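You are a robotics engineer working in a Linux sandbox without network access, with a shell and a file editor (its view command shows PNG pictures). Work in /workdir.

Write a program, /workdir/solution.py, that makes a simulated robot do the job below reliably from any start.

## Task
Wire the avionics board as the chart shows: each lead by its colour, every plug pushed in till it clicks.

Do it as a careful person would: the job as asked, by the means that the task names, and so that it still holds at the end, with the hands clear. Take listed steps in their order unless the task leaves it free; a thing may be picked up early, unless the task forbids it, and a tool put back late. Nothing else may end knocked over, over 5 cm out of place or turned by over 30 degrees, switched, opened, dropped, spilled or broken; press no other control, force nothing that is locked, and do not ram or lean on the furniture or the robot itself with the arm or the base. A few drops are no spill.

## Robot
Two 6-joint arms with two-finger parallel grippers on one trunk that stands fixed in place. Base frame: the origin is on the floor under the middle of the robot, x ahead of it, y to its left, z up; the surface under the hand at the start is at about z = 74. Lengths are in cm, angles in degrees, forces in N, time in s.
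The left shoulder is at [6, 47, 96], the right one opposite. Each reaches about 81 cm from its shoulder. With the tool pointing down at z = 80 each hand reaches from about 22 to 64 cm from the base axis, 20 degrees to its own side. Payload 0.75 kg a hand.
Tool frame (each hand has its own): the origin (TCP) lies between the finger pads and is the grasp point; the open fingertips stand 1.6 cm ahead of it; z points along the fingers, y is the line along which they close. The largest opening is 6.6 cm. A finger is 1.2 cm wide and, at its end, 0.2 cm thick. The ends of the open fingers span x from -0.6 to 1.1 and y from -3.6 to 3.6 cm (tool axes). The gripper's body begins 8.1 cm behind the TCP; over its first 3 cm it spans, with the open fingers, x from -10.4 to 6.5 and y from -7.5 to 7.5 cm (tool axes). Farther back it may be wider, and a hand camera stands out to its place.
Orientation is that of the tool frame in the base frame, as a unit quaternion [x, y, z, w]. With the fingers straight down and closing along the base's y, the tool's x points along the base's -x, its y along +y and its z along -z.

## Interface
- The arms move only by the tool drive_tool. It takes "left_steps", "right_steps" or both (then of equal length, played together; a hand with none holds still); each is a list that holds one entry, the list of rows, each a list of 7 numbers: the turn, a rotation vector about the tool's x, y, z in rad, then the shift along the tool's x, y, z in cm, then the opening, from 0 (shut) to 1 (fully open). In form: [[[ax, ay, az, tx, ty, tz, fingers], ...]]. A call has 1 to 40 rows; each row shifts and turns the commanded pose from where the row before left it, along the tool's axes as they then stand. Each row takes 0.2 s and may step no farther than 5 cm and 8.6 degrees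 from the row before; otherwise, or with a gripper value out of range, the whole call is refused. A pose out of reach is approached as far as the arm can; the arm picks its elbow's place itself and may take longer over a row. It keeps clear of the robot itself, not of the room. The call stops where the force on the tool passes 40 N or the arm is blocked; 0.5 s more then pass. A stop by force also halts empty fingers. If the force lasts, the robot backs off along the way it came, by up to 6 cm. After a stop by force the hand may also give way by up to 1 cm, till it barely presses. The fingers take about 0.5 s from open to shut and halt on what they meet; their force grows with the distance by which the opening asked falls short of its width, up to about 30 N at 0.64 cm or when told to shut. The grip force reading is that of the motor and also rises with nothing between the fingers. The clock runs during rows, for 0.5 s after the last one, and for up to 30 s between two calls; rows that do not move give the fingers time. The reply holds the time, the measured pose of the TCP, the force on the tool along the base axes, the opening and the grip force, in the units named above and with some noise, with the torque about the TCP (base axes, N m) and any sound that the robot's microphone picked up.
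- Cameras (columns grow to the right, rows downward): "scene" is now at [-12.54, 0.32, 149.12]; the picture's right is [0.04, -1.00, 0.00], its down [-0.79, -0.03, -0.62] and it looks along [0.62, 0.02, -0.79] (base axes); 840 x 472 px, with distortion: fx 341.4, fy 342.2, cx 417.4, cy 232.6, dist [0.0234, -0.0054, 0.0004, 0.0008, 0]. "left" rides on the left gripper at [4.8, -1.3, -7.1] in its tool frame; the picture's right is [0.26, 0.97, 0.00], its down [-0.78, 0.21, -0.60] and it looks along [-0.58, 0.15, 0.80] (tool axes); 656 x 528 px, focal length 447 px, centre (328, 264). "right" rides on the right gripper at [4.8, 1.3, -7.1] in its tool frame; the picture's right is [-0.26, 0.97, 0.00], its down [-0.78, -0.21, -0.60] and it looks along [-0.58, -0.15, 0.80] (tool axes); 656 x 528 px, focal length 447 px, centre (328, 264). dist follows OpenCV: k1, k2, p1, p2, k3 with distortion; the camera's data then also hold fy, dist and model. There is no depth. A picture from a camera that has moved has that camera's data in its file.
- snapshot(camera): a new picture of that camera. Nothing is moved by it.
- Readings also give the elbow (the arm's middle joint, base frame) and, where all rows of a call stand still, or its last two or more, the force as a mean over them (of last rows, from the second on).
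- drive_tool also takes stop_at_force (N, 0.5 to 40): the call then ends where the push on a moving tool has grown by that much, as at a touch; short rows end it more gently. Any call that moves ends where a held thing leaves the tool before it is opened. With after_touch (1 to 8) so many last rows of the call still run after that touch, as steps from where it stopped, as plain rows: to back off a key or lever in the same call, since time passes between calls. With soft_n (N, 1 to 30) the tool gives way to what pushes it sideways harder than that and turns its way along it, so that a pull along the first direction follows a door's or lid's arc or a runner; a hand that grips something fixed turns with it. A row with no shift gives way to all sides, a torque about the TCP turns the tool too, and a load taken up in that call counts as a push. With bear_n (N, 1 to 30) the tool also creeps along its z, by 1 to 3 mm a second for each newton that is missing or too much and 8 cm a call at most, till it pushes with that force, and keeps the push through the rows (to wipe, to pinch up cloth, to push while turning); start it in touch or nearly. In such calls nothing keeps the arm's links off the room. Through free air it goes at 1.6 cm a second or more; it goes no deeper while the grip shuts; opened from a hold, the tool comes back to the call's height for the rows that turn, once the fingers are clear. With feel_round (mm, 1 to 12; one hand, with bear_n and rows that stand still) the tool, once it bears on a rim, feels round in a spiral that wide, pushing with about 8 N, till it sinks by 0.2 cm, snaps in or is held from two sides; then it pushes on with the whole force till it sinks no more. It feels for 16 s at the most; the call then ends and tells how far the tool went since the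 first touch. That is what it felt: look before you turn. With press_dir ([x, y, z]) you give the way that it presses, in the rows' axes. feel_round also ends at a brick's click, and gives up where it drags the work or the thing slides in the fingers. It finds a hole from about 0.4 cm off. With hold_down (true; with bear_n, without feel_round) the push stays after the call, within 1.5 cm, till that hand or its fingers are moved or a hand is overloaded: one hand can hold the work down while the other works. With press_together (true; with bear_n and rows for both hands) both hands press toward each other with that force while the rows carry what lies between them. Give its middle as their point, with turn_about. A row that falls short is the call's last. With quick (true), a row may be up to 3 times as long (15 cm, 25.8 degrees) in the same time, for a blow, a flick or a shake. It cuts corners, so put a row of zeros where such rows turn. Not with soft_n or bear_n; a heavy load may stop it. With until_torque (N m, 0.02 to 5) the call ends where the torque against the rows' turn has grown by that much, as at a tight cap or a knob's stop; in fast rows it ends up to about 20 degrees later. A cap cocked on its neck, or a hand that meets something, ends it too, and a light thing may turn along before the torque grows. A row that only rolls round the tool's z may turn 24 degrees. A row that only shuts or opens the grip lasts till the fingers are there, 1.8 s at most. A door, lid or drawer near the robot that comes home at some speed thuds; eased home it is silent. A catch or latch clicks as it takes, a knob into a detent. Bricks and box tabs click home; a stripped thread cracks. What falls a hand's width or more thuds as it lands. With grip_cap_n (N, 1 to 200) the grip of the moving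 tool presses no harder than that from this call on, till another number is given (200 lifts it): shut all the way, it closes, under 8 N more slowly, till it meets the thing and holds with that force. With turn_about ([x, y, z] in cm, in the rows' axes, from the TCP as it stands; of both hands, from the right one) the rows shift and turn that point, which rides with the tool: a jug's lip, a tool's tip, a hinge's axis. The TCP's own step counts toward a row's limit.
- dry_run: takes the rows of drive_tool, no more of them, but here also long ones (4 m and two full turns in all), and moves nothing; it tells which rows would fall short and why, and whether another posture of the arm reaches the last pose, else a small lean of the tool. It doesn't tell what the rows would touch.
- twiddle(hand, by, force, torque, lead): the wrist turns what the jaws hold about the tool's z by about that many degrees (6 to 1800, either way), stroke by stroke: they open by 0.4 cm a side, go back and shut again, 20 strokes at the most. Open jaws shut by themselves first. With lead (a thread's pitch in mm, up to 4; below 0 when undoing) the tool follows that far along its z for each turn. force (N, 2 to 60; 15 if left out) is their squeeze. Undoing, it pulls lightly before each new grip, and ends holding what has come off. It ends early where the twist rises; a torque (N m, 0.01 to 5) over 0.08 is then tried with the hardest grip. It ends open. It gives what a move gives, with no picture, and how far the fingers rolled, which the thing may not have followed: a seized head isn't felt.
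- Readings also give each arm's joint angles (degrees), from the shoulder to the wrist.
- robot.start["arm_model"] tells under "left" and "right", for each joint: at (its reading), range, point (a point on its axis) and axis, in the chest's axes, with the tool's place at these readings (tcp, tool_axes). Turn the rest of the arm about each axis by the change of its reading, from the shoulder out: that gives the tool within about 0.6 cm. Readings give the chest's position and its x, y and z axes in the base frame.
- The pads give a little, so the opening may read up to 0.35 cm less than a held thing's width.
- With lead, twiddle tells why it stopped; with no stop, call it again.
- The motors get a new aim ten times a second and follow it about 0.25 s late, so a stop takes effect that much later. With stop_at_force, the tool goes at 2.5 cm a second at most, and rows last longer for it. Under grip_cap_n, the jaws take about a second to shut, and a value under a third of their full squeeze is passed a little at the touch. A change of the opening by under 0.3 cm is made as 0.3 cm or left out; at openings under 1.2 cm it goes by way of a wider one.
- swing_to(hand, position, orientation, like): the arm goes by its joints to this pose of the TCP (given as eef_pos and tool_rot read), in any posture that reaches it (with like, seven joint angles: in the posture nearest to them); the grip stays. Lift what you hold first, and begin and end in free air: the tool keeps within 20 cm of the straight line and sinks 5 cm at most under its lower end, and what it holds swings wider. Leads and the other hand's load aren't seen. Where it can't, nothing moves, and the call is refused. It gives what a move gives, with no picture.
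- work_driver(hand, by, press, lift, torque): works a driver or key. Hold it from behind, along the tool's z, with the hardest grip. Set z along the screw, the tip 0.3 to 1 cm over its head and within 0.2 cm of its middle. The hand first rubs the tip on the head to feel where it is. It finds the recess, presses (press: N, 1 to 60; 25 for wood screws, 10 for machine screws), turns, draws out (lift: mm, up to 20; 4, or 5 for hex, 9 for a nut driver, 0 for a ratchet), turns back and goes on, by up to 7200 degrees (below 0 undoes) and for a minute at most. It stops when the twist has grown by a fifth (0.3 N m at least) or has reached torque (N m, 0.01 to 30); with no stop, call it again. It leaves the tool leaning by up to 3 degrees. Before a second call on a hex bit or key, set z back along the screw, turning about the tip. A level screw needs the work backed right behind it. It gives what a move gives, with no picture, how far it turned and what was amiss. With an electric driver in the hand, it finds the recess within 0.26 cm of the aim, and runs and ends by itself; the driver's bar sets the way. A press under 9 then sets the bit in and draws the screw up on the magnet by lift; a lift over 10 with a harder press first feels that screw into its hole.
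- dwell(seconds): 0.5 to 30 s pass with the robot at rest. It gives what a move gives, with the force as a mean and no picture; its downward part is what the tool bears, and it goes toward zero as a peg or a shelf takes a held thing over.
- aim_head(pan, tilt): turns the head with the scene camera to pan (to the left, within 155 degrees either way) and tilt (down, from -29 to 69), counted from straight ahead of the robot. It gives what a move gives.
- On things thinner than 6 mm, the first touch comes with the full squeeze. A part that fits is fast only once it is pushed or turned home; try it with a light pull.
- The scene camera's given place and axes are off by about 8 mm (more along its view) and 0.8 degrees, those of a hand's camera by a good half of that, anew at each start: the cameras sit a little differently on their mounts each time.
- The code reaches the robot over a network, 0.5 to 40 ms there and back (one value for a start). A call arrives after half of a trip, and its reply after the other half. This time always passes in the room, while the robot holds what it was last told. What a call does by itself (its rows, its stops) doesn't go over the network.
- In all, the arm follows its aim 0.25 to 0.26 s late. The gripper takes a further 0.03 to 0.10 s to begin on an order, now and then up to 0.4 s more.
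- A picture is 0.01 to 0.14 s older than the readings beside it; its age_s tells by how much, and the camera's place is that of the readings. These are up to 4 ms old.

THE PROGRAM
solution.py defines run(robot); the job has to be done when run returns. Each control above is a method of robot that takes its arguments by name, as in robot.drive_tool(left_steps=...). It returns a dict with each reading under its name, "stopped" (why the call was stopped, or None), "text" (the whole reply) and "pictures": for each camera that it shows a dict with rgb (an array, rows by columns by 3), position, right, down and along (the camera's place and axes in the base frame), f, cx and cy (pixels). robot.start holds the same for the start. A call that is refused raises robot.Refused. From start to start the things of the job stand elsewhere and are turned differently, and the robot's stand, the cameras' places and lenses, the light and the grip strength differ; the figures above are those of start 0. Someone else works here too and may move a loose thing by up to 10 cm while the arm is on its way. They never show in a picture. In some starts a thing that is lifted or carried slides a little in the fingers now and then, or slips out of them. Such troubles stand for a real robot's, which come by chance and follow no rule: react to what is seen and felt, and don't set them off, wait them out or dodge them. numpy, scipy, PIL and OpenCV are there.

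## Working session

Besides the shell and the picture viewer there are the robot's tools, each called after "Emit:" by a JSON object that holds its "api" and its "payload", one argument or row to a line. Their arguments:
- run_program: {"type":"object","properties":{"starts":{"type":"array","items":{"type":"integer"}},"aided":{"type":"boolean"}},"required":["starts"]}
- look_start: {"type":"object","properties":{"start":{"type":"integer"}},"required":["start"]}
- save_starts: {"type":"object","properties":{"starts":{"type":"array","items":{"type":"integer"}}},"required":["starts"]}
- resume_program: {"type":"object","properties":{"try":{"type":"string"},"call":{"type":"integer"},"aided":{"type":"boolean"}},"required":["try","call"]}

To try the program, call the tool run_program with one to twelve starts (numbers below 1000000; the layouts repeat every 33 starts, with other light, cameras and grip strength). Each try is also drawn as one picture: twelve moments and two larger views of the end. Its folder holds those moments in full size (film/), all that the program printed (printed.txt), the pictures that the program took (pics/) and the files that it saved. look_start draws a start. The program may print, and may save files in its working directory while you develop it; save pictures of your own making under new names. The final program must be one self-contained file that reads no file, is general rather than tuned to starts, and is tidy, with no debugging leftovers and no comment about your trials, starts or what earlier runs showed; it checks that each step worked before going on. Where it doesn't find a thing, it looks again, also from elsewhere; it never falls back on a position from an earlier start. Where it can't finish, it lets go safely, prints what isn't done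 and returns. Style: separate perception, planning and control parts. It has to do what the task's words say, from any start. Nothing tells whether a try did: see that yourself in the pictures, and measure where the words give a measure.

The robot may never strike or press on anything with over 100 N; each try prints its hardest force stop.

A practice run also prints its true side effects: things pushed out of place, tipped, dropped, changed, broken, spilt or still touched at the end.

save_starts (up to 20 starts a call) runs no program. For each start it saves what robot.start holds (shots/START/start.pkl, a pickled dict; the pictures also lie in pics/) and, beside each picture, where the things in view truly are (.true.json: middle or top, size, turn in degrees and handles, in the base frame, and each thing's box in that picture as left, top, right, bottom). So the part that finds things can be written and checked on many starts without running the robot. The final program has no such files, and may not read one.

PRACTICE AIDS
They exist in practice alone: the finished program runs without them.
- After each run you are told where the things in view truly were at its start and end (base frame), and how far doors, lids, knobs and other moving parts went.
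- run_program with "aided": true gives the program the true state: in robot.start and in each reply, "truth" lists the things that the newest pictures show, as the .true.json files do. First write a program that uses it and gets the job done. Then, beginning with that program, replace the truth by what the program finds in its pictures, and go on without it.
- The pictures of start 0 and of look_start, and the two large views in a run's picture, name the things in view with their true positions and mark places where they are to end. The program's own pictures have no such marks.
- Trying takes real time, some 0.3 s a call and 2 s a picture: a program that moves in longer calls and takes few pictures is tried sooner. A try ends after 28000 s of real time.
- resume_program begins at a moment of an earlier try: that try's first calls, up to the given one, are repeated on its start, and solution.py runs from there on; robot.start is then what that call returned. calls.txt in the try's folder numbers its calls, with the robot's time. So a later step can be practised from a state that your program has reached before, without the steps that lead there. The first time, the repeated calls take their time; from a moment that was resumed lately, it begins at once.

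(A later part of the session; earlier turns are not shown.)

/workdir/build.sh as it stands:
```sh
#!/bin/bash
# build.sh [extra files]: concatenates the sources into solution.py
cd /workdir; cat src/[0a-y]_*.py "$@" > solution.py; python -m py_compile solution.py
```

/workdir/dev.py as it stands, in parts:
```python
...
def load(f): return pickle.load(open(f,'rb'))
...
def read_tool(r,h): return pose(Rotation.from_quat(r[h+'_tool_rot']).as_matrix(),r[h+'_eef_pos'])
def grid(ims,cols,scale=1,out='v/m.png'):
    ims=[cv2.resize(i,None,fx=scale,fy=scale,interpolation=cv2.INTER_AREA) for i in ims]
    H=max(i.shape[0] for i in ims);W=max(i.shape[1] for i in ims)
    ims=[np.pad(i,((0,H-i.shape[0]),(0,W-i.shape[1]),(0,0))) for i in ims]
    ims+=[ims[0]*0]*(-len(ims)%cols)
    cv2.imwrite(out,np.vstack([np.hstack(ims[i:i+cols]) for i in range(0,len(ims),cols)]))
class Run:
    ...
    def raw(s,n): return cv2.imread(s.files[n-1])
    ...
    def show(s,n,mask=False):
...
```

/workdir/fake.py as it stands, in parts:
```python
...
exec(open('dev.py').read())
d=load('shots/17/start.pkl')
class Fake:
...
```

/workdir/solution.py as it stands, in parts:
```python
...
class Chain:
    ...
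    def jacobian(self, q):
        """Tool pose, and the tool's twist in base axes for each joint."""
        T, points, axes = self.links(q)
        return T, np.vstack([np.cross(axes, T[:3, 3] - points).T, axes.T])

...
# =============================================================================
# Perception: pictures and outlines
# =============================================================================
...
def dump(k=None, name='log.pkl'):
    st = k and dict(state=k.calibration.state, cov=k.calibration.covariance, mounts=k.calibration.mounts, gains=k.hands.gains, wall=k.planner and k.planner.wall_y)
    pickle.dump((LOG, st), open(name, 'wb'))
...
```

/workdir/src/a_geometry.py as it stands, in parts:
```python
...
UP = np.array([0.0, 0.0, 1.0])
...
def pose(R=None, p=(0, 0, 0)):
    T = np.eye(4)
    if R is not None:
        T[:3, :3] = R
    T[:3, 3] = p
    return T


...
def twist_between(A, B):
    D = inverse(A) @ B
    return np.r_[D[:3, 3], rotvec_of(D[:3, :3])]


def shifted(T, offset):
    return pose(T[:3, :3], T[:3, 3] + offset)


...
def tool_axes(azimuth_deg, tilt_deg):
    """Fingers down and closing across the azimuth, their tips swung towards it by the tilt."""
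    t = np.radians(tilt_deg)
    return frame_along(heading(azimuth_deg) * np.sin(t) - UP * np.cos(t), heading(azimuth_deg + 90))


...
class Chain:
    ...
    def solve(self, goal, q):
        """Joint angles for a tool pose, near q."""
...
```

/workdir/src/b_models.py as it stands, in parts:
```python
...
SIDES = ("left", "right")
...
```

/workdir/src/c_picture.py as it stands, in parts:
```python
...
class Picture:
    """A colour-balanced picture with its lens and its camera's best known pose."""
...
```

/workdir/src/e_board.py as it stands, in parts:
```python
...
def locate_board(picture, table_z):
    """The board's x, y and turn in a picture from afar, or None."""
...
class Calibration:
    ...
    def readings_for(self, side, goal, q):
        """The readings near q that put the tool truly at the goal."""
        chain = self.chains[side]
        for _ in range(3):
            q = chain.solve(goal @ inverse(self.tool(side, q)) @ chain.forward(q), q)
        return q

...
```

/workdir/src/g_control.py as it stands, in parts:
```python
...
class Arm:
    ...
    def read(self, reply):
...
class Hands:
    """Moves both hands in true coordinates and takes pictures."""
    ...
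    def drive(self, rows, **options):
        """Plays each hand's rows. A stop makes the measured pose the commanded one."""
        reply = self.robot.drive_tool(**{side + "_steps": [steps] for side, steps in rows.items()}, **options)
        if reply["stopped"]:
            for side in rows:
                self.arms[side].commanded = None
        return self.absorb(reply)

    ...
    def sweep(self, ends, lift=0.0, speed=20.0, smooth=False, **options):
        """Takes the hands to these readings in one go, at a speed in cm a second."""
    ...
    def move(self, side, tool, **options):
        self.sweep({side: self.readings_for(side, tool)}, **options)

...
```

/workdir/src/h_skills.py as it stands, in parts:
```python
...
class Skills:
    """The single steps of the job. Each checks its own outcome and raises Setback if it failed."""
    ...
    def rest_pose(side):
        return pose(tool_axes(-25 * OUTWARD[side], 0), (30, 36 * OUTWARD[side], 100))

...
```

```bash
cd /workdir && cat > t13.py <<'E'
exec(open('dev.py').read())
r=Run('011'); im=r.show(30); a=r.raw(30)[::-1,::-1]
c=lambda i: cv2.resize(i[60:360,180:480],None,fx=2.5,fy=2.5,interpolation=cv2.INTER_CUBIC)
grid([im,c(a)],2)
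for e in r.log:
    if e[0]=='call' and e[1]>=66: 
        d=e[3]; T=read_tool(d,'left'); print(e[1],d['t'],T[:3,3],T[:3,2],T[:3,1],d['left_ft_force'],d['left_ft_torque'],d['left_joint angles'])
print([e for e in r.log if e[0]=='call' and e[1]==73][0][3]['text'])
E
python t13.py
```

```text
67 80.7 [49.53  1.39 81.67] [ 0.74 -0.13 -0.66] [ 0.16  0.99 -0.01] [-2.7, 3.4, 2.6] [0.08, 0.04, 0.1] [56.2, 49.1, 0.0, 73.7, -62.7, 37.6, 92.8]
69 81.8 [49.59  1.29 81.2 ] [ 0.76 -0.14 -0.63] [ 0.16  0.99 -0.03] [0.3, -0.1, 1.1] [0.01, 0.02, 0.09] [56.5, 49.7, 0.0, 74.8, -68.5, 36.7, 99.3]
70 82.5 [49.33  1.59 80.78] [ 0.76 -0.13 -0.64] [ 0.16  0.99 -0.01] [2.6, -4.3, -1.9] [-0.08, 0.06, -0.05] [56.6, 49.7, 0.0, 75.4, -68.3, 36.9, 98.4]
71 83.2 [49.58  1.67 80.88] [ 0.76 -0.13 -0.64] [ 0.16  0.99 -0.02] [0.1, 0.6, -2.3] [0.05, 0.01, 0.11] [56.3, 49.7, 0.0, 75.5, -68.8, 36.7, 99.2]
72 84.0 [49.6   1.62 81.02] [ 0.76 -0.13 -0.64] [ 0.16  0.99 -0.01] [-1.2, 0.2, -1.9] [-0.04, 0.0, -0.1] [56.3, 49.6, 0.0, 75.1, -68.0, 36.8, 98.1]
73 102.5 [49.32  1.33 80.54] [ 0.79 -0.15 -0.59] [ 0.14  0.99 -0.06] [5.4, -3.5, 8.7] [-0.16, -0.16, -0.06] [57.2, 50.4, 0.0, 76.9, -76.9, 36.8, 109.7]
74 103.7 [47.31  1.54 79.25] [ 0.73 -0.13 -0.67] [0.19 0.98 0.02] [2.2, -5.6, 1.6] [-0.01, -0.17, 0.0] [58.1, 49.7, 0.0, 77.8, -67.3, 36.9, 97.5]
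t: 102.5
left_eef_pos: [49.32, 1.33, 80.54]
left_tool_rot: [0.052, 0.891, -0.058, 0.448]
left_ft_force: [5.4, -3.5, 8.7]
left_mean force: [0.21, -0.29, 8.44]
left_ft_torque: [-0.16, -0.16, -0.06]
left_finger_gap: 1.06
left_grasp_force: 22.4
left_joint angles: [57.2, 50.4, 0.0, 76.9, -76.9, 36.8, 109.7]
left_elbow: [20.59, 24.4, 110.49]
right_eef_pos: [46.12, -10.37, 88.68]
right_tool_rot: [0.767, -0.501, -0.319, -0.242]
right_ft_force: [-0.4, 0.1, 0.6]
right_mean force: [-2.0, -0.9, 0.54]
right_ft_torque: [0.04, 0.03, 0.0]
right_finger_gap: 1.04
right_grasp_force: 22.4
right_joint angles: [26.8, 39.3, 0.0, 76.9, 52.0, 67.6, -109.5]
right_elbow: [27.09, -36.28, 115.51]
left joints allow a turn about the tool's z of: [280.0, -60.0]
the left tool went since the first touch: [-0.63, 0.16, -0.15]
chest position: [-0.01, -0.01, 96.0]
chest axes: [[1.0, 0.0, 0.0001], [0.0, 1.0, 0.0], [-0.0001, 0.0, 1.0]]
head pan, tilt: [0.0, 50.0]
```

View /workdir/v/m.png

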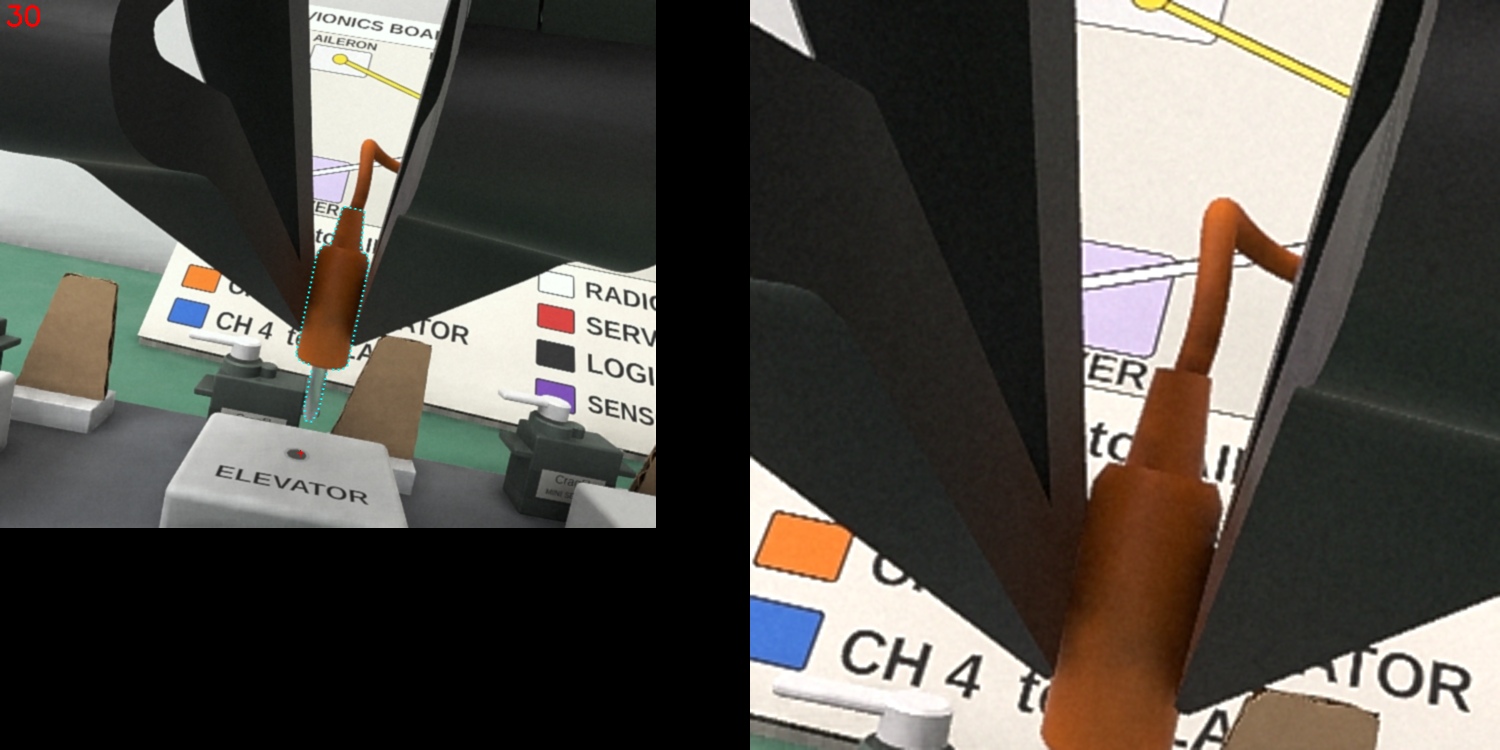

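```bash
cd /workdir && ls runs/010_start17 runs/011_start17 runs/008_start17; head -c 1500 runs/011_start17/calls.txt; echo; sed -n 1,60p runs/010_start17/solution.py | head -5; tail -50 runs/010_start17/solution.py
```

```text
runs/008_start17:
b0.pkl
b0.png
b1.pkl
b1.png
b2.pkl
b2.png
b3.pkl
b3.png
b4.pkl
b4.png
b5.pkl
b5.png
calls.txt
film
film.png
pics
printed.txt
solution.py

runs/010_start17:
calls.txt
film
film.png
pics
printed.txt
solution.py

runs/011_start17:
calls.txt
film
film.png
log.pkl
pics
printed.txt
solution.py
1 0.1 s snapshot
2 0.2 s snapshot
3 2.8 s drive_tool
4 3.9 s aim_head
5 3.9 s snapshot
6 4.1 s snapshot
7 6.9 s drive_tool
8 6.9 s snapshot
9 9.2 s drive_tool
10 9.3 s snapshot
11 12.3 s drive_tool
12 12.3 s snapshot
13 16.3 s drive_tool
14 16.3 s snapshot
15 18.5 s drive_tool
16 18.5 s snapshot
17 21.7 s drive_tool
18 21.7 s snapshot
19 24.0 s drive_tool
20 24.0 s snapshot
21 26.2 s drive_tool
22 26.3 s snapshot
23 29.2 s drive_tool
24 29.2 s snapshot
25 33.7 s drive_tool
26 33.7 s snapshot
27 36.1 s drive_tool
28 36.1 s snapshot
29 38.7 s drive_tool
30 40.9 s drive_tool
31 40.9 s snapshot
32 44.6 s drive_tool
33 44.6 s snapshot
34 45.8 s drive_tool
35 45.8 s snapshot
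36 46.8 s drive_tool
37 47.5 s drive_tool
38 48.5 s drive_tool
39 49.2 s drive_tool
40 49.9 s drive_tool
41 50.8 s drive_tool
42 52.2 s drive_tool
43 52.2 s snapshot
44 56.5 s drive_tool
45 60.4 s drive_tool
46 63.6 s drive_tool
47 63.6 s snapshot
48 65.0 s dwell
49 65.0 s snapshot
50 66.5 s dwell
51 66.5 s snapshot
52 68.2 s dwell
53 68.3 s snapshot
54 70.2 s dwell
55 70.2 s snapshot
56 71.1 s drive_tool
57 71.1 s snapshot
58 72.5 s drive_tool
59 72.5 s snapshot
60 73.8 s drive_tool
61 73.8 s snapshot
62 74.7 s drive_tool
63 75.6 s drive_tool
64 75.7 s snapshot
65 79.5 s drive_tool
66 79.5 s snapshot
67 80.7 s drive_tool
68 80.7 s snapshot
69 81.8 s drive_tool
70 82.5 s drive_tool
71 83.2 s drive_tool
72 84.0 s drive_tool
73 102.5 s drive_tool
74 103.7 s drive_tool

import numpy as np, time, pickle, cv2
from scipy.spatial.transform import Rotation as Rot
np.set_printoptions(precision=2,suppress=True,linewidth=160)
def pose(r,h): return np.array(r[h+'_eef_pos']), Rot.from_quat(r[h+'_tool_rot']).as_matrix()
def rows_to(p0,R0,p1,R1,g,v=4.0,w=8.0):
    def __init__(s,robot):
        super().__init__(robot); s.cmd={h:pose(s.r,h) for h in('left','right')}
        s.ch={h:Chain(s.r['arm_model'][h],np.array([0,0,96.])) for h in s.cmd}; s.log=[]
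    def q(s,h): return np.radians(np.array(s.r[h+'_joint angles'])[s.ch[h].k])
    def rows(s,h,rows,**kw):
        r=super().rows(h,rows,**kw); p,R=s.cmd[h]
        for w in rows: p=p+R@np.array(w[3:6]); R=R@Rot.from_rotvec(w[:3]).as_matrix()
        s.cmd[h]=(p,R)
        if r['stopped'] or 'bear_n' in kw or 'soft_n' in kw: s.cmd[h]=s.pose(h)
        ex=[l for l in r['text'].split('\n') if not any(l.startswith(k) for k in('t:','left_','right_','chest','head','left joints','right joints'))]
        if ex: print('   >>',ex)
        s.log.append((h,s.cmd[h],s.pose(h),s.q(h),r[h+'_ft_force'],r[h+'_ft_torque']))
        return r
    def go(s,h,p,R=None,g=None,v=4.,w=8.,quiet=False,**kw):
        p0,R0=s.cmd[h]; R=R0 if R is None else R; p=np.array(p,float)
        if g is not None: s.g[h]=g
        r=s.rows(h,rows_to(p0,R0,p,R,s.g[h],v,w),**kw); q,S=s.pose(h); c=s.ch[h]
        if not quiet: print('go',h,p,'err',q-p,'dq',np.degrees(c.ik(q,S,s.q(h))-c.ik(p,R,s.q(h))),'F',r[h+'_ft_force'],r[h+'_finger_gap'],r['t'])
        return r
    def save(s): pickle.dump((s.log,s.robot.start['arm_model']),open('log.pkl','wb'))

CAL={'left':[0.67,0.85,0.06,-1.58,0.21,0.98,0.52,-0.27,-0.51,-0.9,-0.14,-0.02],'right':[-0.4,0.19,0.44,0.73,1.04,3.72,-0.05,-0.48,0.16,-0.51,-0.16,0.16]}
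BOARD=np.array([42.76,-4.13,76.77])
G=np.array([0.2,0,1.0])
class Z(Y):
    def true(s,h):
        c=s.ch[h]; q=c.ik(*s.pose(h),s.q(h)); p,R=c.fk(q+np.radians(CAL[h][:6])); return p+R@G,R
    def tgo(s,h,p,R,fix=0,**kw):
        c=s.ch[h]; p=np.array(p,float); p0,R0=s.true(h); q=s.q(h)
        for a in np.linspace(0,1,12)[1:]:
            Ra=R0@Rot.from_rotvec(a*Rot.from_matrix(R0.T@R).as_rotvec()).as_matrix(); q=c.ik(p0+a*(p-p0)-Ra@G,Ra,q)
        P,S=c.fk(q-np.radians(CAL[h][:6])); s.go(h,P,S,quiet=True,**kw)
        for i in range(fix):
            e=p-s.true(h)[0]
            if np.linalg.norm(e)<.12: break
            s.go(h,s.cmd[h][0]+e,quiet=True)
        print('tgo',h,p,'err',s.true(h)[0]-p,'q',np.degrees(s.q(h)).round(),'F',s.r[h+'_ft_force'],s.r['t'])
    def tr(s,p,name): print('  truth',[(t['centre'],t.get('yaw'),t.get('tilt')) for t in p['truth'] if t['name']==name+' plug'])
def run(robot):
    x=Y(robot)
    x.go('left',[30,25,100],tool(-30,0)); out=[]
    h='right'; c=x.ch[h]
    for P,R in (([45,-12,90],tool(0,50)),([30,-38,85],tool(0,-40))):
        x.go(h,P,R); q0=c.ik(np.array(P,float),R,x.q(h))
        def log(qc): out.append((qc-q0,c.ik(*x.pose(h),x.q(h))-q0,x.r['t'],x.r[h+'_ft_force']))
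        log(q0)
        for i in range(3): x.r=robot.dwell(seconds=0.5); log(q0)
        for a in list(np.arange(.25,2.1,.25))+list(np.arange(1.75,-1.1,-.25))+[1,1,-1,-1,0]:
            q=q0+np.radians(a); x.go(h,*c.fk(q),quiet=True); log(q)
    for a,b,t,F in out: print(np.degrees(a[0]).round(2),np.degrees(b),'lag',np.degrees(a-b),t,F)
```

```bash
cd /workdir && cat > t14.py <<'E'
import pickle,glob,json,os,cv2,numpy as np
src=open('runs/011_start17/solution.py').read(); G={}; exec(compile(src,'s','exec'),G)
log,st=pickle.load(open('runs/011_start17/log.pkl','rb'))
calls={e[1]:e[3] for e in log if e[0]=='call'}
metas={e[2]['call']:e[2]['meta'] for e in log if e[0]=='look'}
class R:
    Refused=Exception; n=0; start=pickle.load(open('shots/17/start.pkl','rb')); rec=[]
    def snapshot(s,camera):
        s.n+=1; f=f'runs/011_start17/pics/{s.n:03d}_{camera}'
        m=metas.get(s.n) or json.load(open(f+'.json'))
        return {'pictures':{camera:{**m,'rgb':cv2.imread(f+'.png')[:,:,::-1]}}}
    def __getattr__(s,k):
        def f(**kw): s.n+=1; s.rec.append((s.n,kw)); return calls[s.n]
        return f
print(json.load(open('runs/011_start17/pics/001_left.json')))
G['dump']=lambda *a:0; G['say']=lambda *a:0
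out=[]; rd=G['Arm'].read
def read(s,reply):
    c=s.commanded; rd(s,reply)
    if c is not None: out.append((R.rec[-1][0],s.side,c-s.q,s.q,s.chain.jacobian(s.q)[1],np.r_[reply[s.side+'_ft_force'],reply[s.side+'_ft_torque']]))
G['Arm'].read=read
try: G['run'](R())
except Exception as e: print(repr(e))
pickle.dump(out,open('k.pkl','wb'))
np.set_printoptions(precision=2,suppress=True,linewidth=200)
for side in('left','right'):
  L=np.array([np.degrees(o[2]) for o in out if o[1]==side and o[0]<73]); T=np.array([(o[4]*np.array([.01]*3+[1]*3)[:,None]).T@o[5] for o in out if o[1]==side and o[0]<73])
  for j in range(6):
    A=np.c_[T[:,j],np.ones(len(L))]; k=np.linalg.lstsq(A,L[:,j],rcond=None)[0]; print(side,j,'deg/Nm',k,'res',np.std(L[:,j]-A@k).round(3),'lag std',L[:,j].std().round(2),'tau',np.percentile(T[:,j],[0,10,50,90,100]))
for o in out:
  if o[1]=='left' and o[0]>=65: print(o[0],np.degrees(o[2]),(o[4]*np.array([.01]*3+[1]*3)[:,None]).T@o[5],np.degrees(o[3]))
E
python t14.py
```

```text
{'position': [30.23, 2.11, 104.07], 'right': [-0.2507, 0.9679, 0.0166], 'down': [0.7842, 0.1931, 0.5896], 'along': [0.5676, 0.1608, -0.8074], 'f': 446.6, 'cx': 328.0, 'cy': 264.0, 'age_s': 0.074}
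TypeError("'NoneType' object is not subscriptable")
left 0 deg/Nm [-0.42  0.23] res 0.163 lag std 0.21 tau [-0.    0.    0.1   0.62  0.81]
left 1 deg/Nm [0.57 0.17] res 0.089 lag std 0.21 tau [-0.03 -0.01  0.06  0.57  0.78]
left 2 deg/Nm [ 0.14 -0.03] res 0.622 lag std 0.65 tau [-1.19 -1.16  0.14  1.68  1.81]
left 3 deg/Nm [ 7.59 -0.67] res 0.239 lag std 0.42 tau [-0.02 -0.02  0.02  0.08  0.09]
left 4 deg/Nm [-0.32  0.01] res 0.367 lag std 0.49 tau [-0.68 -0.64  0.37  1.43  1.48]
left 5 deg/Nm [15.02  0.53] res 0.184 lag std 0.22 tau [-0.03 -0.03 -0.01 -0.01 -0.01]
right 0 deg/Nm [0.34 0.08] res 0.014 lag std 0.05 tau [0.02 0.06 0.19 0.38 0.45]
right 1 deg/Nm [-0.26  1.  ] res 0.042 lag std 0.05 tau [-0.49 -0.45 -0.26 -0.18 -0.17]
right 2 deg/Nm [-0.33 -0.34] res 0.032 lag std 0.07 tau [-0.68 -0.6  -0.35 -0.2  -0.17]
right 3 deg/Nm [-0.14 -0.28] res 0.013 lag std 0.02 tau [0.05 0.06 0.12 0.28 0.34]
right 4 deg/Nm [ 0.09 -0.25] res 0.022 lag std 0.02 tau [-0.04 -0.02  0.09  0.16  0.16]
right 5 deg/Nm [-0.14  0.15] res 0.031 lag std 0.03 tau [0.01 0.02 0.03 0.04 0.05][ WARN:0@1.305] global loadsave.cpp:275 findDecoder imread_('runs/011_start17/pics/010_left.png'): can't open/read file: check file path/integrity
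```

```bash
cd /workdir && sed -i "s|s.n+=1; f=f'runs/011_start17/pics/{s.n:03d}_{camera}'|s.n+=1; f=FILES.pop(0)[:-4]; assert f.endswith(camera)|; s|^class R:|FILES=[f for f in sorted(glob.glob('runs/011_start17/pics/*.png')) if '/000' not in f]\nclass R:|" t14.py && python t14.py
```

```text
{'position': [30.23, 2.11, 104.07], 'right': [-0.2507, 0.9679, 0.0166], 'down': [0.7842, 0.1931, 0.5896], 'along': [0.5676, 0.1608, -0.8074], 'f': 446.6, 'cx': 328.0, 'cy': 264.0, 'age_s': 0.074}
Setback('no click from ELEVATOR')
left 0 deg/Nm [-0.21  0.01] res 0.356 lag std 0.36 tau [-0.91 -0.41  0.    0.55  0.81]
left 1 deg/Nm [-0.01  0.18] res 0.68 lag std 0.68 tau [-0.91 -0.6   0.13  0.77  1.54]
left 2 deg/Nm [-0.33 -0.26] res 0.616 lag std 0.7 tau [-1.2  -0.98  0.45  1.64  1.98]
left 3 deg/Nm [-1.27 -0.38] res 0.514 lag std 0.57 tau [-0.18 -0.09  0.05  0.25  0.7 ]
left 4 deg/Nm [-0.22  0.18] res 0.414 lag std 0.45 tau [-1.02 -0.8   0.37  1.21  1.59]
left 5 deg/Nm [-4.12  0.37] res 0.489 lag std 0.5 tau [-0.07 -0.03 -0.    0.03  0.08]
right 0 deg/Nm [-0.28  0.12] res 0.173 lag std 0.19 tau [-0.39 -0.06  0.13  0.54  1.26]
right 1 deg/Nm [-0.76  0.3 ] res 0.407 lag std 0.48 tau [-0.77 -0.38  0.01  0.32  1.  ]
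right 2 deg/Nm [-0.23 -0.21] res 0.238 lag std 0.3 tau [-1.46 -0.72  0.18  1.28  1.69]
right 3 deg/Nm [-0.79  0.02] res 0.314 lag std 0.34 tau [-0.31 -0.22 -0.05  0.15  0.34]
right 4 deg/Nm [ 0.07 -0.04] res 0.225 lag std 0.23 tau [-0.98 -0.56  0.15  0.82  1.1 ]
right 5 deg/Nm [-1.19  0.01] res 0.386 lag std 0.39 tau [-0.05 -0.03  0.01  0.04  0.06]
65 [-0.17  0.39 -0.59 -0.16 -0.36 -0.27] [-0.91 -0.55  0.76  0.1   0.92  0.03] [ 56.24  43.93  73.88 -57.49  40.03  86.17]
67 [-0.17  0.29  0.   -0.97 -0.33  0.82] [-0.35 -0.91  0.44  0.08  0.7   0.01] [ 56.21  49.08  73.65 -62.63  37.5   92.72]
69 [ 0.19  0.35  0.61 -0.16  0.01 -0.51] [-0.18 -0.7  -0.44 -0.06  0.09  0.05] [ 56.47  49.67  74.85 -68.49  36.59  99.36]
70 [ 0.04 -1.14  0.47  0.18  0.2  -0.34] [ 0.73  0.38 -0.88 -0.09 -0.84  0.04] [ 56.62  49.75  75.34 -68.23  37.09  98.39]
71 [ 0.01 -1.19 -0.47 -0.12 -0.04 -0.15] [-0.42  1.54  0.99  0.27  0.18  0.03] [ 56.31  49.67  75.37 -68.53  36.68  99.  ]
72 [ 0.37 -1.16 -0.41 -0.1   0.52  0.25] [ 0.56  1.27  0.89  0.23 -0.16 -0.03] [ 56.3   49.59  75.15 -67.95  36.77  98.11]
73 [ -0.53  -1.95  -2.17   8.87   0.46 -11.41] [-0.89 -6.51 -5.02 -1.37  0.04  0.07] [ 57.2   50.38  76.9  -76.92  36.82 109.77]
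74 [-2.21 -3.1  -2.56  1.26  1.04 -1.75] [ 1.31 -2.06 -2.51 -0.6  -0.87 -0.01] [ 58.13  49.72  77.65 -67.1   37.    97.31]
```

```bash
cd /workdir && grep lag runs/010_start17/printed.txt | cut -c1-150 | head -64
```

```text
0.0 [-0.22 -0.62  0.38  0.41  0.18  0.29] lag [ 0.22  0.62 -0.38 -0.41 -0.18 -0.29] 3.8 [-0.8, 0.1, 0.8]
0.0 [-0.18 -0.41  0.4  -0.36  0.24  0.51] lag [ 0.18  0.41 -0.4   0.36 -0.24 -0.51] 4.8 [-0.2, -0.9, 1.8]
0.0 [-0.17 -0.4   0.42 -0.4   0.23  0.56] lag [ 0.17  0.4  -0.42  0.4  -0.23 -0.56] 5.8 [-0.7, 0.4, 1.8]
0.0 [-0.21 -0.45  0.54 -0.53  0.03  0.62] lag [ 0.21  0.45 -0.54  0.53 -0.03 -0.62] 6.8 [-0.9, 0.1, 0.9]
0.25 [0.   0.04 0.35 0.25 0.32 0.19] lag [ 0.25  0.21 -0.1   0.   -0.07  0.06] 7.5 [-1.8, -2.0, 0.0]
0.5 [ 0.19  0.19  0.51 -0.19  0.26  1.13] lag [ 0.31  0.31 -0.01  0.69  0.24 -0.63] 8.3 [1.0, -0.3, 2.2]
0.75 [0.34 0.27 0.62 0.41 0.22 0.76] lag [ 0.41  0.48  0.13  0.34  0.53 -0.01] 9.0 [0.1, -0.9, 1.0]
1.0 [0.78 0.72 0.76 0.61 1.   1.04] lag [ 0.22  0.28  0.24  0.39 -0.   -0.04] 9.7 [0.8, -0.2, 1.6]
1.25 [0.82 0.88 1.11 0.71 0.93 1.23] lag [0.43 0.37 0.14 0.54 0.32 0.02] 10.4 [0.1, 0.1, 1.6]
1.5 [1.31 1.27 1.12 1.2  1.57 1.59] lag [ 0.19  0.23  0.38  0.3  -0.07 -0.09] 11.1 [-0.2, -0.2, 2.2]
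1.75 [1.44 1.36 1.64 1.07 1.45 2.1 ] lag [ 0.31  0.39  0.11  0.68  0.3  -0.35] 11.8 [0.0, -0.5, 0.6]
2.0 [1.62 1.62 1.59 1.69 1.5  1.96] lag [0.38 0.38 0.41 0.31 0.5  0.04] 12.5 [-0.5, 0.8, 0.6]
1.75 [1.62 1.62 1.61 1.93 1.78 1.41] lag [ 0.13  0.13  0.14 -0.18 -0.03  0.34] 13.2 [-0.5, -2.0, 0.0]
1.5 [1.6  1.58 1.46 1.94 1.83 1.17] lag [-0.1  -0.08  0.04 -0.44 -0.33  0.33] 14.1 [-0.8, -1.3, 0.6]
1.25 [1.23 1.63 1.44 1.65 1.6  0.89] lag [ 0.02 -0.38 -0.19 -0.4  -0.35  0.36] 14.8 [-1.1, -1.1, -0.3]
1.0 [1.   1.53 1.22 1.34 1.2  0.58] lag [-0.   -0.53 -0.22 -0.34 -0.2   0.42] 15.7 [-0.8, -2.0, -1.2]
0.75 [0.79 1.53 0.92 1.15 1.08 0.33] lag [-0.04 -0.78 -0.17 -0.4  -0.33  0.42] 16.4 [-1.7, -1.5, -0.8]
0.5 [0.68 1.54 0.79 0.42 0.89 0.59] lag [-0.18 -1.04 -0.29  0.08 -0.39 -0.09] 17.1 [-0.7, -0.1, -1.7]
0.25 [ 0.42  1.54  0.51 -0.29  0.5   0.59] lag [-0.17 -1.29 -0.26  0.54 -0.25 -0.34] 17.9 [1.7, 1.1, -2.0]
0.0 [ 0.12  1.33  0.2  -0.08  0.37 -0.14] lag [-0.12 -1.33 -0.2   0.08 -0.37  0.14] 18.6 [0.8, 1.5, -1.6]
-0.25 [ 0.09  1.34 -0.08 -0.39  0.37  0.35] lag [-0.34 -1.59 -0.17  0.14 -0.62 -0.6 ] 19.3 [0.3, -0.1, -2.5]
-0.5 [-0.29  0.94 -0.46 -0.43  0.19 -0.72] lag [-0.21 -1.44 -0.04 -0.07 -0.69  0.22] 20.0 [-0.4, 1.2, -2.8]
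-0.75 [-0.58  0.61 -0.57 -0.38 -0.29 -0.89] lag [-0.17 -1.36 -0.18 -0.37 -0.46  0.14] 20.7 [1.1, 1.8, -2.2]
-1.0 [-0.78  0.38 -0.8  -0.64 -0.42 -1.38] lag [-0.22 -1.38 -0.2  -0.36 -0.58  0.38] 21.4 [0.2, 0.8, -3.5]
1.0 [0.82 0.39 1.13 0.58 0.59 1.05] lag [ 0.18  0.61 -0.13  0.42  0.41 -0.05] 22.3 [0.7, -0.2, 1.5]
1.0 [0.79 0.4  1.08 0.87 0.69 0.86] lag [ 0.21  0.6  -0.08  0.13  0.31  0.14] 23.0 [-0.2, -0.5, 0.0]
-1.0 [-0.96  0.09 -0.65 -0.23 -0.24 -1.52] lag [-0.04 -1.09 -0.35 -0.77 -0.76  0.52] 23.7 [-0.4, 0.4, -2.8]
-1.0 [-0.96  0.04 -0.69 -0.26 -0.34 -1.61] lag [-0.04 -1.04 -0.31 -0.74 -0.66  0.61] 24.4 [0.2, 0.9, -1.4]
0.0 [-0.01  0.14 -0.29 -0.48  0.05  0.29] lag [ 0.01 -0.14  0.29  0.48 -0.05 -0.29] 25.1 [0.6, 1.1, -0.7]
0.0 [ 0.22 -0.64  0.15  0.4  -0.92 -0.1 ] lag [-0.22  0.64 -0.15 -0.4   0.92  0.1 ] 28.0 [-0.3, -0.2, 1.1]
0.0 [ 0.2  -0.6   0.28  0.43 -0.87 -0.14] lag [-0.2   0.6  -0.28 -0.43  0.87  0.14] 29.0 [0.5, 0.4, 2.2]
0.0 [ 0.2  -0.55  0.26  0.45 -0.8  -0.15] lag [-0.2   0.55 -0.26 -0.45  0.8   0.15] 30.0 [0.4, 0.2, 1.0]
0.0 [ 0.19 -0.57  0.32  0.45 -0.83 -0.16] lag [-0.19  0.57 -0.32 -0.45  0.83  0.16] 31.0 [-0.5, 0.0, 0.6]
0.25 [ 0.19 -0.21  0.29  0.47 -0.39 -0.18] lag [ 0.06  0.46 -0.04 -0.22  0.64  0.43] 31.8 [-0.2, -0.2, 1.4]
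0.5 [ 0.39  0.08  0.67  0.65 -0.23 -0.11] lag [ 0.11  0.42 -0.17 -0.15  0.73  0.61] 32.5 [0.4, -0.3, 0.8]
0.75 [ 0.42  0.48  0.76  0.86  0.13 -0.09] lag [ 0.33  0.27 -0.01 -0.11  0.62  0.84] 33.2 [-0.3, -0.4, 0.6]
1.0 [0.91 0.62 0.83 1.07 0.35 0.67] lag [ 0.09  0.38  0.17 -0.07  0.65  0.33] 33.9 [0.2, 1.2, 0.4]
1.25 [1.18 0.78 1.04 1.25 0.74 0.72] lag [0.07 0.47 0.21 0.   0.51 0.53] 34.6 [1.0, -0.9, 1.6]
1.5 [1.25 1.09 1.29 1.73 0.99 1.01] lag [ 0.25  0.41  0.21 -0.23  0.51  0.49] 35.3 [0.5, -0.7, 1.3]
1.75 [1.59 1.38 1.55 1.88 1.27 1.13] lag [ 0.16  0.37  0.2  -0.13  0.48  0.62] 36.0 [0.6, -0.3, 0.8]
2.0 [1.85 1.7  1.69 2.06 1.57 1.76] lag [ 0.15  0.3   0.31 -0.06  0.43  0.24] 36.7 [0.5, -0.4, 0.4]
1.75 [1.89 1.66 1.74 2.05 1.56 1.69] lag [-0.14  0.09  0.01 -0.3   0.19  0.06] 37.4 [-0.7, 0.1, 0.1]
1.5 [1.56 1.68 1.75 2.   1.38 1.36] lag [-0.06 -0.18 -0.25 -0.5   0.12  0.14] 38.1 [-0.1, -0.1, -0.6]
1.25 [1.46 1.61 1.54 1.62 1.25 0.85] lag [-0.21 -0.36 -0.29 -0.37 -0.    0.4 ] 38.9 [-0.8, -0.5, -0.4]
1.0 [1.31 1.66 1.11 1.45 1.29 0.82] lag [-0.31 -0.66 -0.11 -0.45 -0.29  0.18] 39.6 [-0.7, 0.8, -1.1]
0.75 [0.94 1.62 1.06 1.16 0.91 0.45] lag [-0.19 -0.87 -0.31 -0.41 -0.16  0.3 ] 40.3 [0.1, -0.3, -2.6]
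0.5 [0.6  1.26 0.83 0.75 0.56 0.33] lag [-0.1  -0.76 -0.33 -0.25 -0.06  0.17] 41.0 [0.4, 1.5, -2.4]
0.25 [0.26 1.15 0.6  0.56 0.52 0.12] lag [-0.01 -0.9  -0.35 -0.31 -0.27  0.13] 41.7 [0.9, 0.2, -0.9]
0.0 [0.08 0.96 0.2  0.45 0.38 0.15] lag [-0.08 -0.96 -0.2  -0.45 -0.38 -0.15] 42.4 [1.0, 0.5, -2.3]
-0.25 [ 0.06  0.66 -0.06 -0.14  0.04 -0.17] lag [-0.31 -0.91 -0.19 -0.11 -0.29 -0.08] 43.1 [0.4, 0.7, -2.2]
-0.5 [-0.65  0.38 -0.28 -0.17 -0.3  -1.08] lag [ 0.15 -0.88 -0.22 -0.33 -0.2   0.58] 43.9 [0.2, -0.5, -2.9]
-0.75 [-0.9   0.38 -0.66 -0.42 -0.4  -1.19] lag [ 0.15 -1.13 -0.09 -0.33 -0.35  0.44] 44.5 [0.2, 0.7, -1.3]
-1.0 [-1.01  0.   -0.84 -0.54 -0.56 -1.33] lag [ 0.01 -1.   -0.16 -0.46 -0.44  0.33] 45.3 [0.3, 0.5, -1.4]
1.0 [0.7  0.33 0.38 0.91 1.12 0.3 ] lag [ 0.3   0.67  0.62  0.09 -0.12  0.7 ] 46.0 [-0.1, -0.9, 0.9]
1.0 [0.77 0.4  0.51 0.94 1.17 0.46] lag [ 0.23  0.6   0.49  0.06 -0.17  0.54] 46.7 [1.1, -0.1, 0.1]
-1.0 [-1.14 -0.24 -0.31 -0.61 -0.84 -1.47] lag [ 0.14 -0.76 -0.69 -0.39 -0.16  0.47] 47.4 [0.2, 0.4, -2.8]
-1.0 [-1.12 -0.28 -0.41 -0.62 -0.81 -1.43] lag [ 0.12 -0.72 -0.59 -0.38 -0.19  0.43] 48.1 [0.0, 0.0, -2.5]
0.0 [-0.16 -0.31 -0.08 -0.03 -0.36 -0.5 ] lag [0.16 0.31 0.08 0.03 0.36 0.5 ] 48.8 [0.0, 0.5, 0.5]
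```

```bash
cd /workdir && cat > t15.py <<'E'
exec(open('dev.py').read())
for s in range(33):
    st=load(f'shots/{s}/start.pkl'); b=locate_board(Picture(st['pictures']['scene']),74); print(s,b[:2],end=' | ')
E
python t15.py
cat > lab1.py <<'E'
def run(robot):
    import time
    h = Hands(robot); out = []
    for side in SIDES: h.arms[side].opening = 0.0
    h.sweep({side: h.readings_for(side, Skills.rest_pose(side)) for side in SIDES}, lift=3)
    for side, az in (('left', -10), ('right', 60)):
        a = h.arms[side]; T = pose(tool_axes(az, 45), (30, -4, 79.5))
        h.move(side, shifted(T, 10 * UP)); h.move(side, T)
        down = T[:3, :3].T @ -UP
        r = h.drive({side: [[0, 0, 0, *map(float, down), 0.0]] * 8}, stop_at_force=6); print(r['stopped'])
        cmd = a.reported.copy()
        def log(r): out.append((side, cmd.copy(), a.reported.copy(), a.q.copy(), a.chain.solve(cmd, a.q), a.chain.jacobian(a.q)[1], r[side + '_ft_force'], r[side + '_ft_torque'], r[side + '_joint angles']))
        for d in [(0, 0, -1)] * 5 + [(1.5, 0, 0), (-3, 0, 0), (1.5, 0, 0), (0, 1.5, 0), (0, -3, 0), (0, 1.5, 0)] + [(0, 0, 1)] * 6:
            new = shifted(cmd, np.array(d, float)); tw = twist_between(cmd, new); cmd = new
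            r = h.drive({side: [[0, 0, 0, *map(float, tw[:3] / 2), 0.0]] * 2 + [[0.0] * 7]}); log(r)
            if r['stopped']: print('STOP', r['stopped']); break
        a.commanded = a.chain.solve(cmd, a.q)
        h.move(side, shifted(T, 12 * UP)); h.move(side, Skills.rest_pose(side))
    import pickle; pickle.dump(out, open('lab.pkl', 'wb')); print('t', r['t'], time.time())
E
./build.sh lab1.py
```

```text
0 [50.85 -5.35] | 1 [49.1  -2.85] | 2 [40.85 -4.1 ] | 3 [44.1  -4.85] | 4 [37.35 -3.6 ] | 5 [48.85 -6.1 ] | 6 [37.6  -2.85] | 7 [ 43.6  -10.85] | 8 [38.1 -4.6] | 9 [38.1 -3.6] | 10 [42.85 -9.1 ] | 11 [48.35 -2.6 ] | 12 [ 44.35 -14.1 ] | 13 [43.6  -3.35] | 14 [42.1  -7.85] | 15 [47.85 -4.6 ] | 16 [42.6  -2.85] | 17 [44.85 -3.6 ] | 18 [ 41.35 -13.85] | 19 [45.85 -5.35] | 20 [49.85 -2.6 ] | 21 [45.6  -3.85] | 22 [47.6 -9.1] | 23 [48.1  -9.35] | 24 [47.6  -2.35] | 25 [48.85 -3.85] | 26 [45.85 -8.1 ] | 27 [36.85 -4.6 ] | 28 [47.35 -7.85] | 29 [47.1  -4.35] | 30 [36.35 -5.35] | 31 [41.35 -8.6 ] | 32 [46.6 -5.1] | 
```

```bash
cd /workdir && sed -i 's/tool_axes(az, 45), (30, -4, 79.5)/tool_axes(az, 33), (32, -4, 79.5)/' lab1.py && ./build.sh lab1.py
```

```text
(no output)
```

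Emit:
{"api": "run_program", "payload": {
  "starts": [0,5,11,25],
  "aided": true
}}

```text
start 0: the program ran to its end; ended at 29 s after 18 calls; force stops 2, the hardest at 40 N; side effects: none; picture: runs/012_start0/film.png
truly, at the start (base frame, cm): yellow lead middle [42.9, 22.1, 74.3]; yellow plug middle [30.0, 16.9, 74.6], turned -71.0 degrees; yellow plug middle [56.2, 26.3, 74.6], turned -72.0 degrees; green lead middle [46.8, -30.3, 74.3]; green plug middle [33.2, -26.7, 74.6], turned -101.0 degrees; green plug middle [60.2, -34.2, 74.6], turned -112.0 degrees; orange lead middle [55.6, 34.9, 74.3]; orange plug middle [41.7, 36.0, 74.6], turned -97.0 degrees; orange plug middle [69.4, 32.7, 74.6], turned -97.0 degrees; blue lead middle [43.5, -38.7, 74.3]; blue plug middle [29.6, -39.1, 74.6], turned -86.0 degrees; blue plug middle [57.4, -37.1, 74.6], turned -86.0 degrees; white lead middle [54.5, 24.7, 74.3]; white plug middle [40.8, 24.2, 74.5], turned -90.0 degrees; white plug middle [68.2, 24.1, 74.5], turned -90.0 degrees; red lead middle [54.3, -42.8, 74.3]
truly, at the end (base frame, cm): yellow lead middle [42.9, 22.1, 74.3]; yellow plug middle [30.0, 16.9, 74.6], turned -71.0 degrees; yellow plug middle [56.2, 26.3, 74.6], turned -72.0 degrees; green lead middle [46.8, -30.3, 74.3]; green plug middle [33.2, -26.7, 74.6], turned -101.0 degrees; green plug middle [60.2, -34.2, 74.6], turned -112.0 degrees; orange lead middle [55.6, 34.9, 74.3]; orange plug middle [41.7, 36.0, 74.6], turned -97.0 degrees; orange plug middle [69.4, 32.7, 74.6], turned -97.0 degrees; blue lead middle [43.5, -38.7, 74.3]; blue plug middle [29.6, -39.1, 74.6], turned -86.0 degrees; blue plug middle [57.4, -37.1, 74.6], turned -86.0 degrees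; white lead middle [54.5, 24.7, 74.3]; white plug middle [40.8, 24.2, 74.5], turned -90.0 degrees; white plug middle [68.2, 24.1, 74.5], turned -90.0 degrees; red lead middle [54.3, -42.8, 74.3]
stopped in row 5 (left hand): the force on the tool changed by as much as was asked; the commanded pose now lies on the row's line, as far along as the tool got
STOP stopped in row 3 (left hand): the force on the tool passed its limit at 40 N (the readings are from after the stop); the commanded pose is now the measured one
stopped in row 6 (right hand): the force on the tool changed by as much as was asked; the commanded pose now lies on the row's line, as far along as the tool got
STOP stopped in row 3 (right hand): the force on the tool passed its limit at 40 N (the readings are from after the stop); the commanded pose is now the measured one
t 24.8 1798191842.9044049

start 5: the program ran to its end; ended at 30 s after 19 calls; force stops 2, the hardest at 42 N; side effects: none; picture: runs/012_start5/film.png
truly, at the start (base frame, cm): yellow lead middle [42.9, 27.8, 74.3]; yellow plug middle [29.0, 27.2, 74.6], turned -90.0 degrees; yellow plug middle [56.9, 27.1, 74.6], turned -90.0 degrees; green lead middle [44.8, -31.8, 74.3]; green plug middle [30.8, -31.2, 74.6], turned -90.0 degrees; green plug middle [58.7, -31.3, 74.6], turned -90.0 degrees; orange lead middle [56.9, 39.2, 74.3]; orange plug middle [43.3, 42.1, 74.6], turned -105.0 degrees; orange plug middle [70.3, 35.1, 74.6], turned -105.0 degrees; blue lead middle [48.5, -39.0, 74.3]; blue plug middle [34.5, -38.4, 74.6], turned -90.0 degrees; blue plug middle [62.4, -38.4, 74.6], turned -90.0 degrees; white lead middle [42.6, 20.6, 74.3]; white plug middle [29.2, 17.9, 74.5], turned -81.0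 degrees; white plug middle [56.3, 22.2, 74.5], turned -81.0 degrees; red lead middle [52.5, -44.2, 74.3]
truly, at the end (base frame, cm): yellow lead middle [42.9, 27.8, 74.3]; yellow plug middle [29.0, 27.2, 74.6], turned -90.0 degrees; yellow plug middle [56.9, 27.1, 74.6], turned -90.0 degrees; green lead middle [44.8, -31.8, 74.3]; green plug middle [30.8, -31.2, 74.6], turned -90.0 degrees; green plug middle [58.7, -31.3, 74.6], turned -90.0 degrees; orange lead middle [56.9, 39.2, 74.3]; orange plug middle [43.3, 42.1, 74.6], turned -105.0 degrees; orange plug middle [70.3, 35.1, 74.6], turned -105.0 degrees; blue lead middle [48.5, -39.0, 74.3]; blue plug middle [34.5, -38.4, 74.6], turned -90.0 degrees; blue plug middle [62.4, -38.4, 74.6], turned -90.0 degrees; white lead middle [42.6, 20.6, 74.3]; white plug middle [29.2, 17.9, 74.5], turned -81.0 degrees; white plug middle [56.3, 22.2, 74.5], turned -81.0 degrees; red lead middle [52.5, -44.2, 74.3]
stopped in row 5 (left hand): the force on the tool changed by as much as was asked; the commanded pose now lies on the row's line, as far along as the tool got
STOP stopped in row 3 (left hand): the force on the tool passed its limit at 40 N (the readings are from after the stop); the commanded pose is now the measured one
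stopped in row 6 (right hand): the force on the tool changed by as much as was asked; the commanded pose now lies on the row's line, as far along as the tool got
STOP stopped in row 3 (right hand): the force on the tool passed its limit at 42 N (the readings are from after the stop); the commanded pose is now the measured one
t 26.0 1798191843.3239412

start 11: the program ran to its end; ended at 29 s after 18 calls; force stops 2, the hardest at 40 N; side effects: none; picture: runs/012_start11/film.png
truly, at the start (base frame, cm): yellow lead middle [42.5, 24.3, 74.3]; yellow plug middle [28.6, 22.6, 74.6], turned -85.0 degrees; yellow plug middle [56.4, 24.9, 74.6], turned -86.0 degrees; green lead middle [41.8, -28.7, 74.3]; green plug middle [28.5, -25.1, 74.6], turned -107.0 degrees; green plug middle [55.6, -30.2, 74.6], turned -102.0 degrees; orange lead middle [52.3, 24.2, 74.3]; orange plug middle [39.0, 20.0, 74.6], turned -75.0 degrees; orange plug middle [65.9, 27.4, 74.6], turned -74.0 degrees; blue lead middle [42.3, -37.8, 74.3]; blue plug middle [28.5, -35.4, 74.6], turned -98.0 degrees; blue plug middle [56.2, -39.1, 74.6], turned -98.0 degrees; white lead middle [43.8, 19.1, 74.3]; white plug middle [31.0, 14.9, 74.5], turned -61.0 degrees; white plug middle [57.3, 20.1, 74.5], turned -83.0 degrees; red lead middle [51.3, -47.6, 74.3]
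truly, at the end (base frame, cm): yellow lead middle [42.5, 24.3, 74.3]; yellow plug middle [28.6, 22.6, 74.6], turned -85.0 degrees; yellow plug middle [56.4, 24.9, 74.6], turned -86.0 degrees; green lead middle [41.8, -28.7, 74.3]; green plug middle [28.5, -25.1, 74.6], turned -107.0 degrees; green plug middle [55.6, -30.2, 74.6], turned -102.0 degrees; orange lead middle [52.3, 24.2, 74.3]; orange plug middle [39.0, 20.0, 74.6], turned -75.0 degrees; orange plug middle [65.9, 27.4, 74.6], turned -74.0 degrees; blue lead middle [42.3, -37.8, 74.3]; blue plug middle [28.5, -35.4, 74.6], turned -98.0 degrees; blue plug middle [56.2, -39.1, 74.6], turned -98.0 degrees; white lead middle [43.8, 19.1, 74.3]; white plug middle [31.0, 14.9, 74.5], turned -61.0 degrees; white plug middle [57.3, 20.1, 74.5], turned -83.0 degrees; red lead middle [51.3, -47.6, 74.3]
stopped in row 5 (left hand): the force on the tool changed by as much as was asked; the commanded pose now lies on the row's line, as far along as the tool got
STOP stopped in row 3 (left hand): the force on the tool passed its limit at 40 N (the readings are from after the stop); the commanded pose is now the measured one
stopped in row 5 (right hand): the force on the tool changed by as much as was asked; the commanded pose now lies on the row's line, as far along as the tool got
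STOP stopped in row 3 (right hand): the force on the tool passed its limit at 40 N (the readings are from after the stop); the commanded pose is now the measured one
t 24.9 1798191842.0017948

start 25: the program ran to its end; ended at 30 s after 18 calls; force stops 2, the hardest at 45 N; side effects: none; picture: runs/012_start25/film.png
truly, at the start (base frame, cm): yellow lead middle [46.0, 25.7, 74.3]; yellow plug middle [32.0, 25.1, 74.6], turned -90.0 degrees; yellow plug middle [59.9, 25.2, 74.6], turned -90.0 degrees; green lead middle [43.6, -28.6, 74.3]; green plug middle [29.6, -28.9, 74.6], turned -86.0 degrees; green plug middle [57.4, -27.1, 74.6], turned -86.0 degrees; orange lead middle [55.8, 36.5, 74.3]; orange plug middle [42.7, 41.1, 74.6], turned -112.0 degrees; orange plug middle [68.6, 30.8, 74.6], turned -112.0 degrees; blue lead middle [52.4, -38.7, 74.3]; blue plug middle [38.5, -37.3, 74.6], turned -94.0 degrees; blue plug middle [66.3, -39.0, 74.6], turned -94.0 degrees; white lead middle [49.7, 21.4, 74.3]; white plug middle [36.0, 20.8, 74.5], turned -90.0 degrees; white plug middle [63.4, 20.9, 74.5], turned -90.0 degrees; red lead middle [43.5, -48.0, 74.3]
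truly, at the end (base frame, cm): yellow lead middle [46.0, 25.7, 74.3]; yellow plug middle [32.0, 25.1, 74.6], turned -90.0 degrees; yellow plug middle [59.9, 25.2, 74.6], turned -90.0 degrees; green lead middle [43.6, -28.6, 74.3]; green plug middle [29.6, -28.9, 74.6], turned -86.0 degrees; green plug middle [57.4, -27.1, 74.6], turned -86.0 degrees; orange lead middle [55.8, 36.5, 74.3]; orange plug middle [42.7, 41.1, 74.6], turned -112.0 degrees; orange plug middle [68.6, 30.8, 74.6], turned -112.0 degrees; blue lead middle [52.4, -38.7, 74.3]; blue plug middle [38.5, -37.3, 74.6], turned -94.0 degrees; blue plug middle [66.3, -39.0, 74.6], turned -94.0 degrees; white lead middle [49.7, 21.4, 74.3]; white plug middle [36.0, 20.8, 74.5], turned -90.0 degrees; white plug middle [63.4, 20.9, 74.5], turned -90.0 degrees; red lead middle [43.5, -48.0, 74.3]
stopped in row 5 (left hand): the force on the tool changed by as much as was asked; the commanded pose now lies on the row's line, as far along as the tool got
STOP stopped in row 3 (left hand): the force on the tool passed its limit at 45 N (the readings are from after the stop); the commanded pose is now the measured one
stopped in row 5 (right hand): the force on the tool changed by as much as was asked; the commanded pose now lies on the row's line, as far along as the tool got
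STOP stopped in row 3 (right hand): the force on the tool passed its limit at 40 N (the readings are from after the stop); the commanded pose is now the measured one
t 25.6 1798191840.9075675
```

```bash
cd /workdir; ls -la --time-style=full-iso runs/01[2-9]*/printed.txt runs/01[2-9]*/pics/001*png
```

```text
-rw-r--r-- 1 agent agent 562108 1970-01-01 00:00:00.000000000 +0000 runs/012_start0/pics/001_left.png
-rw-r--r-- 1 agent agent    680 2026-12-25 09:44:02.904253193 +0000 runs/012_start0/printed.txt
-rw-r--r-- 1 agent agent 414167 1970-01-01 00:00:00.000000000 +0000 runs/012_start11/pics/001_left.png
-rw-r--r-- 1 agent agent    680 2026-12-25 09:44:02.001690166 +0000 runs/012_start11/printed.txt
-rw-r--r-- 1 agent agent 411369 1970-01-01 00:00:00.000000000 +0000 runs/012_start25/pics/001_left.png
-rw-r--r-- 1 agent agent    680 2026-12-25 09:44:00.907453506 +0000 runs/012_start25/printed.txt
-rw-r--r-- 1 agent agent 463040 1970-01-01 00:00:00.000000000 +0000 runs/012_start5/pics/001_left.png
-rw-r--r-- 1 agent agent    680 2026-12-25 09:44:03.323830935 +0000 runs/012_start5/printed.txt
```

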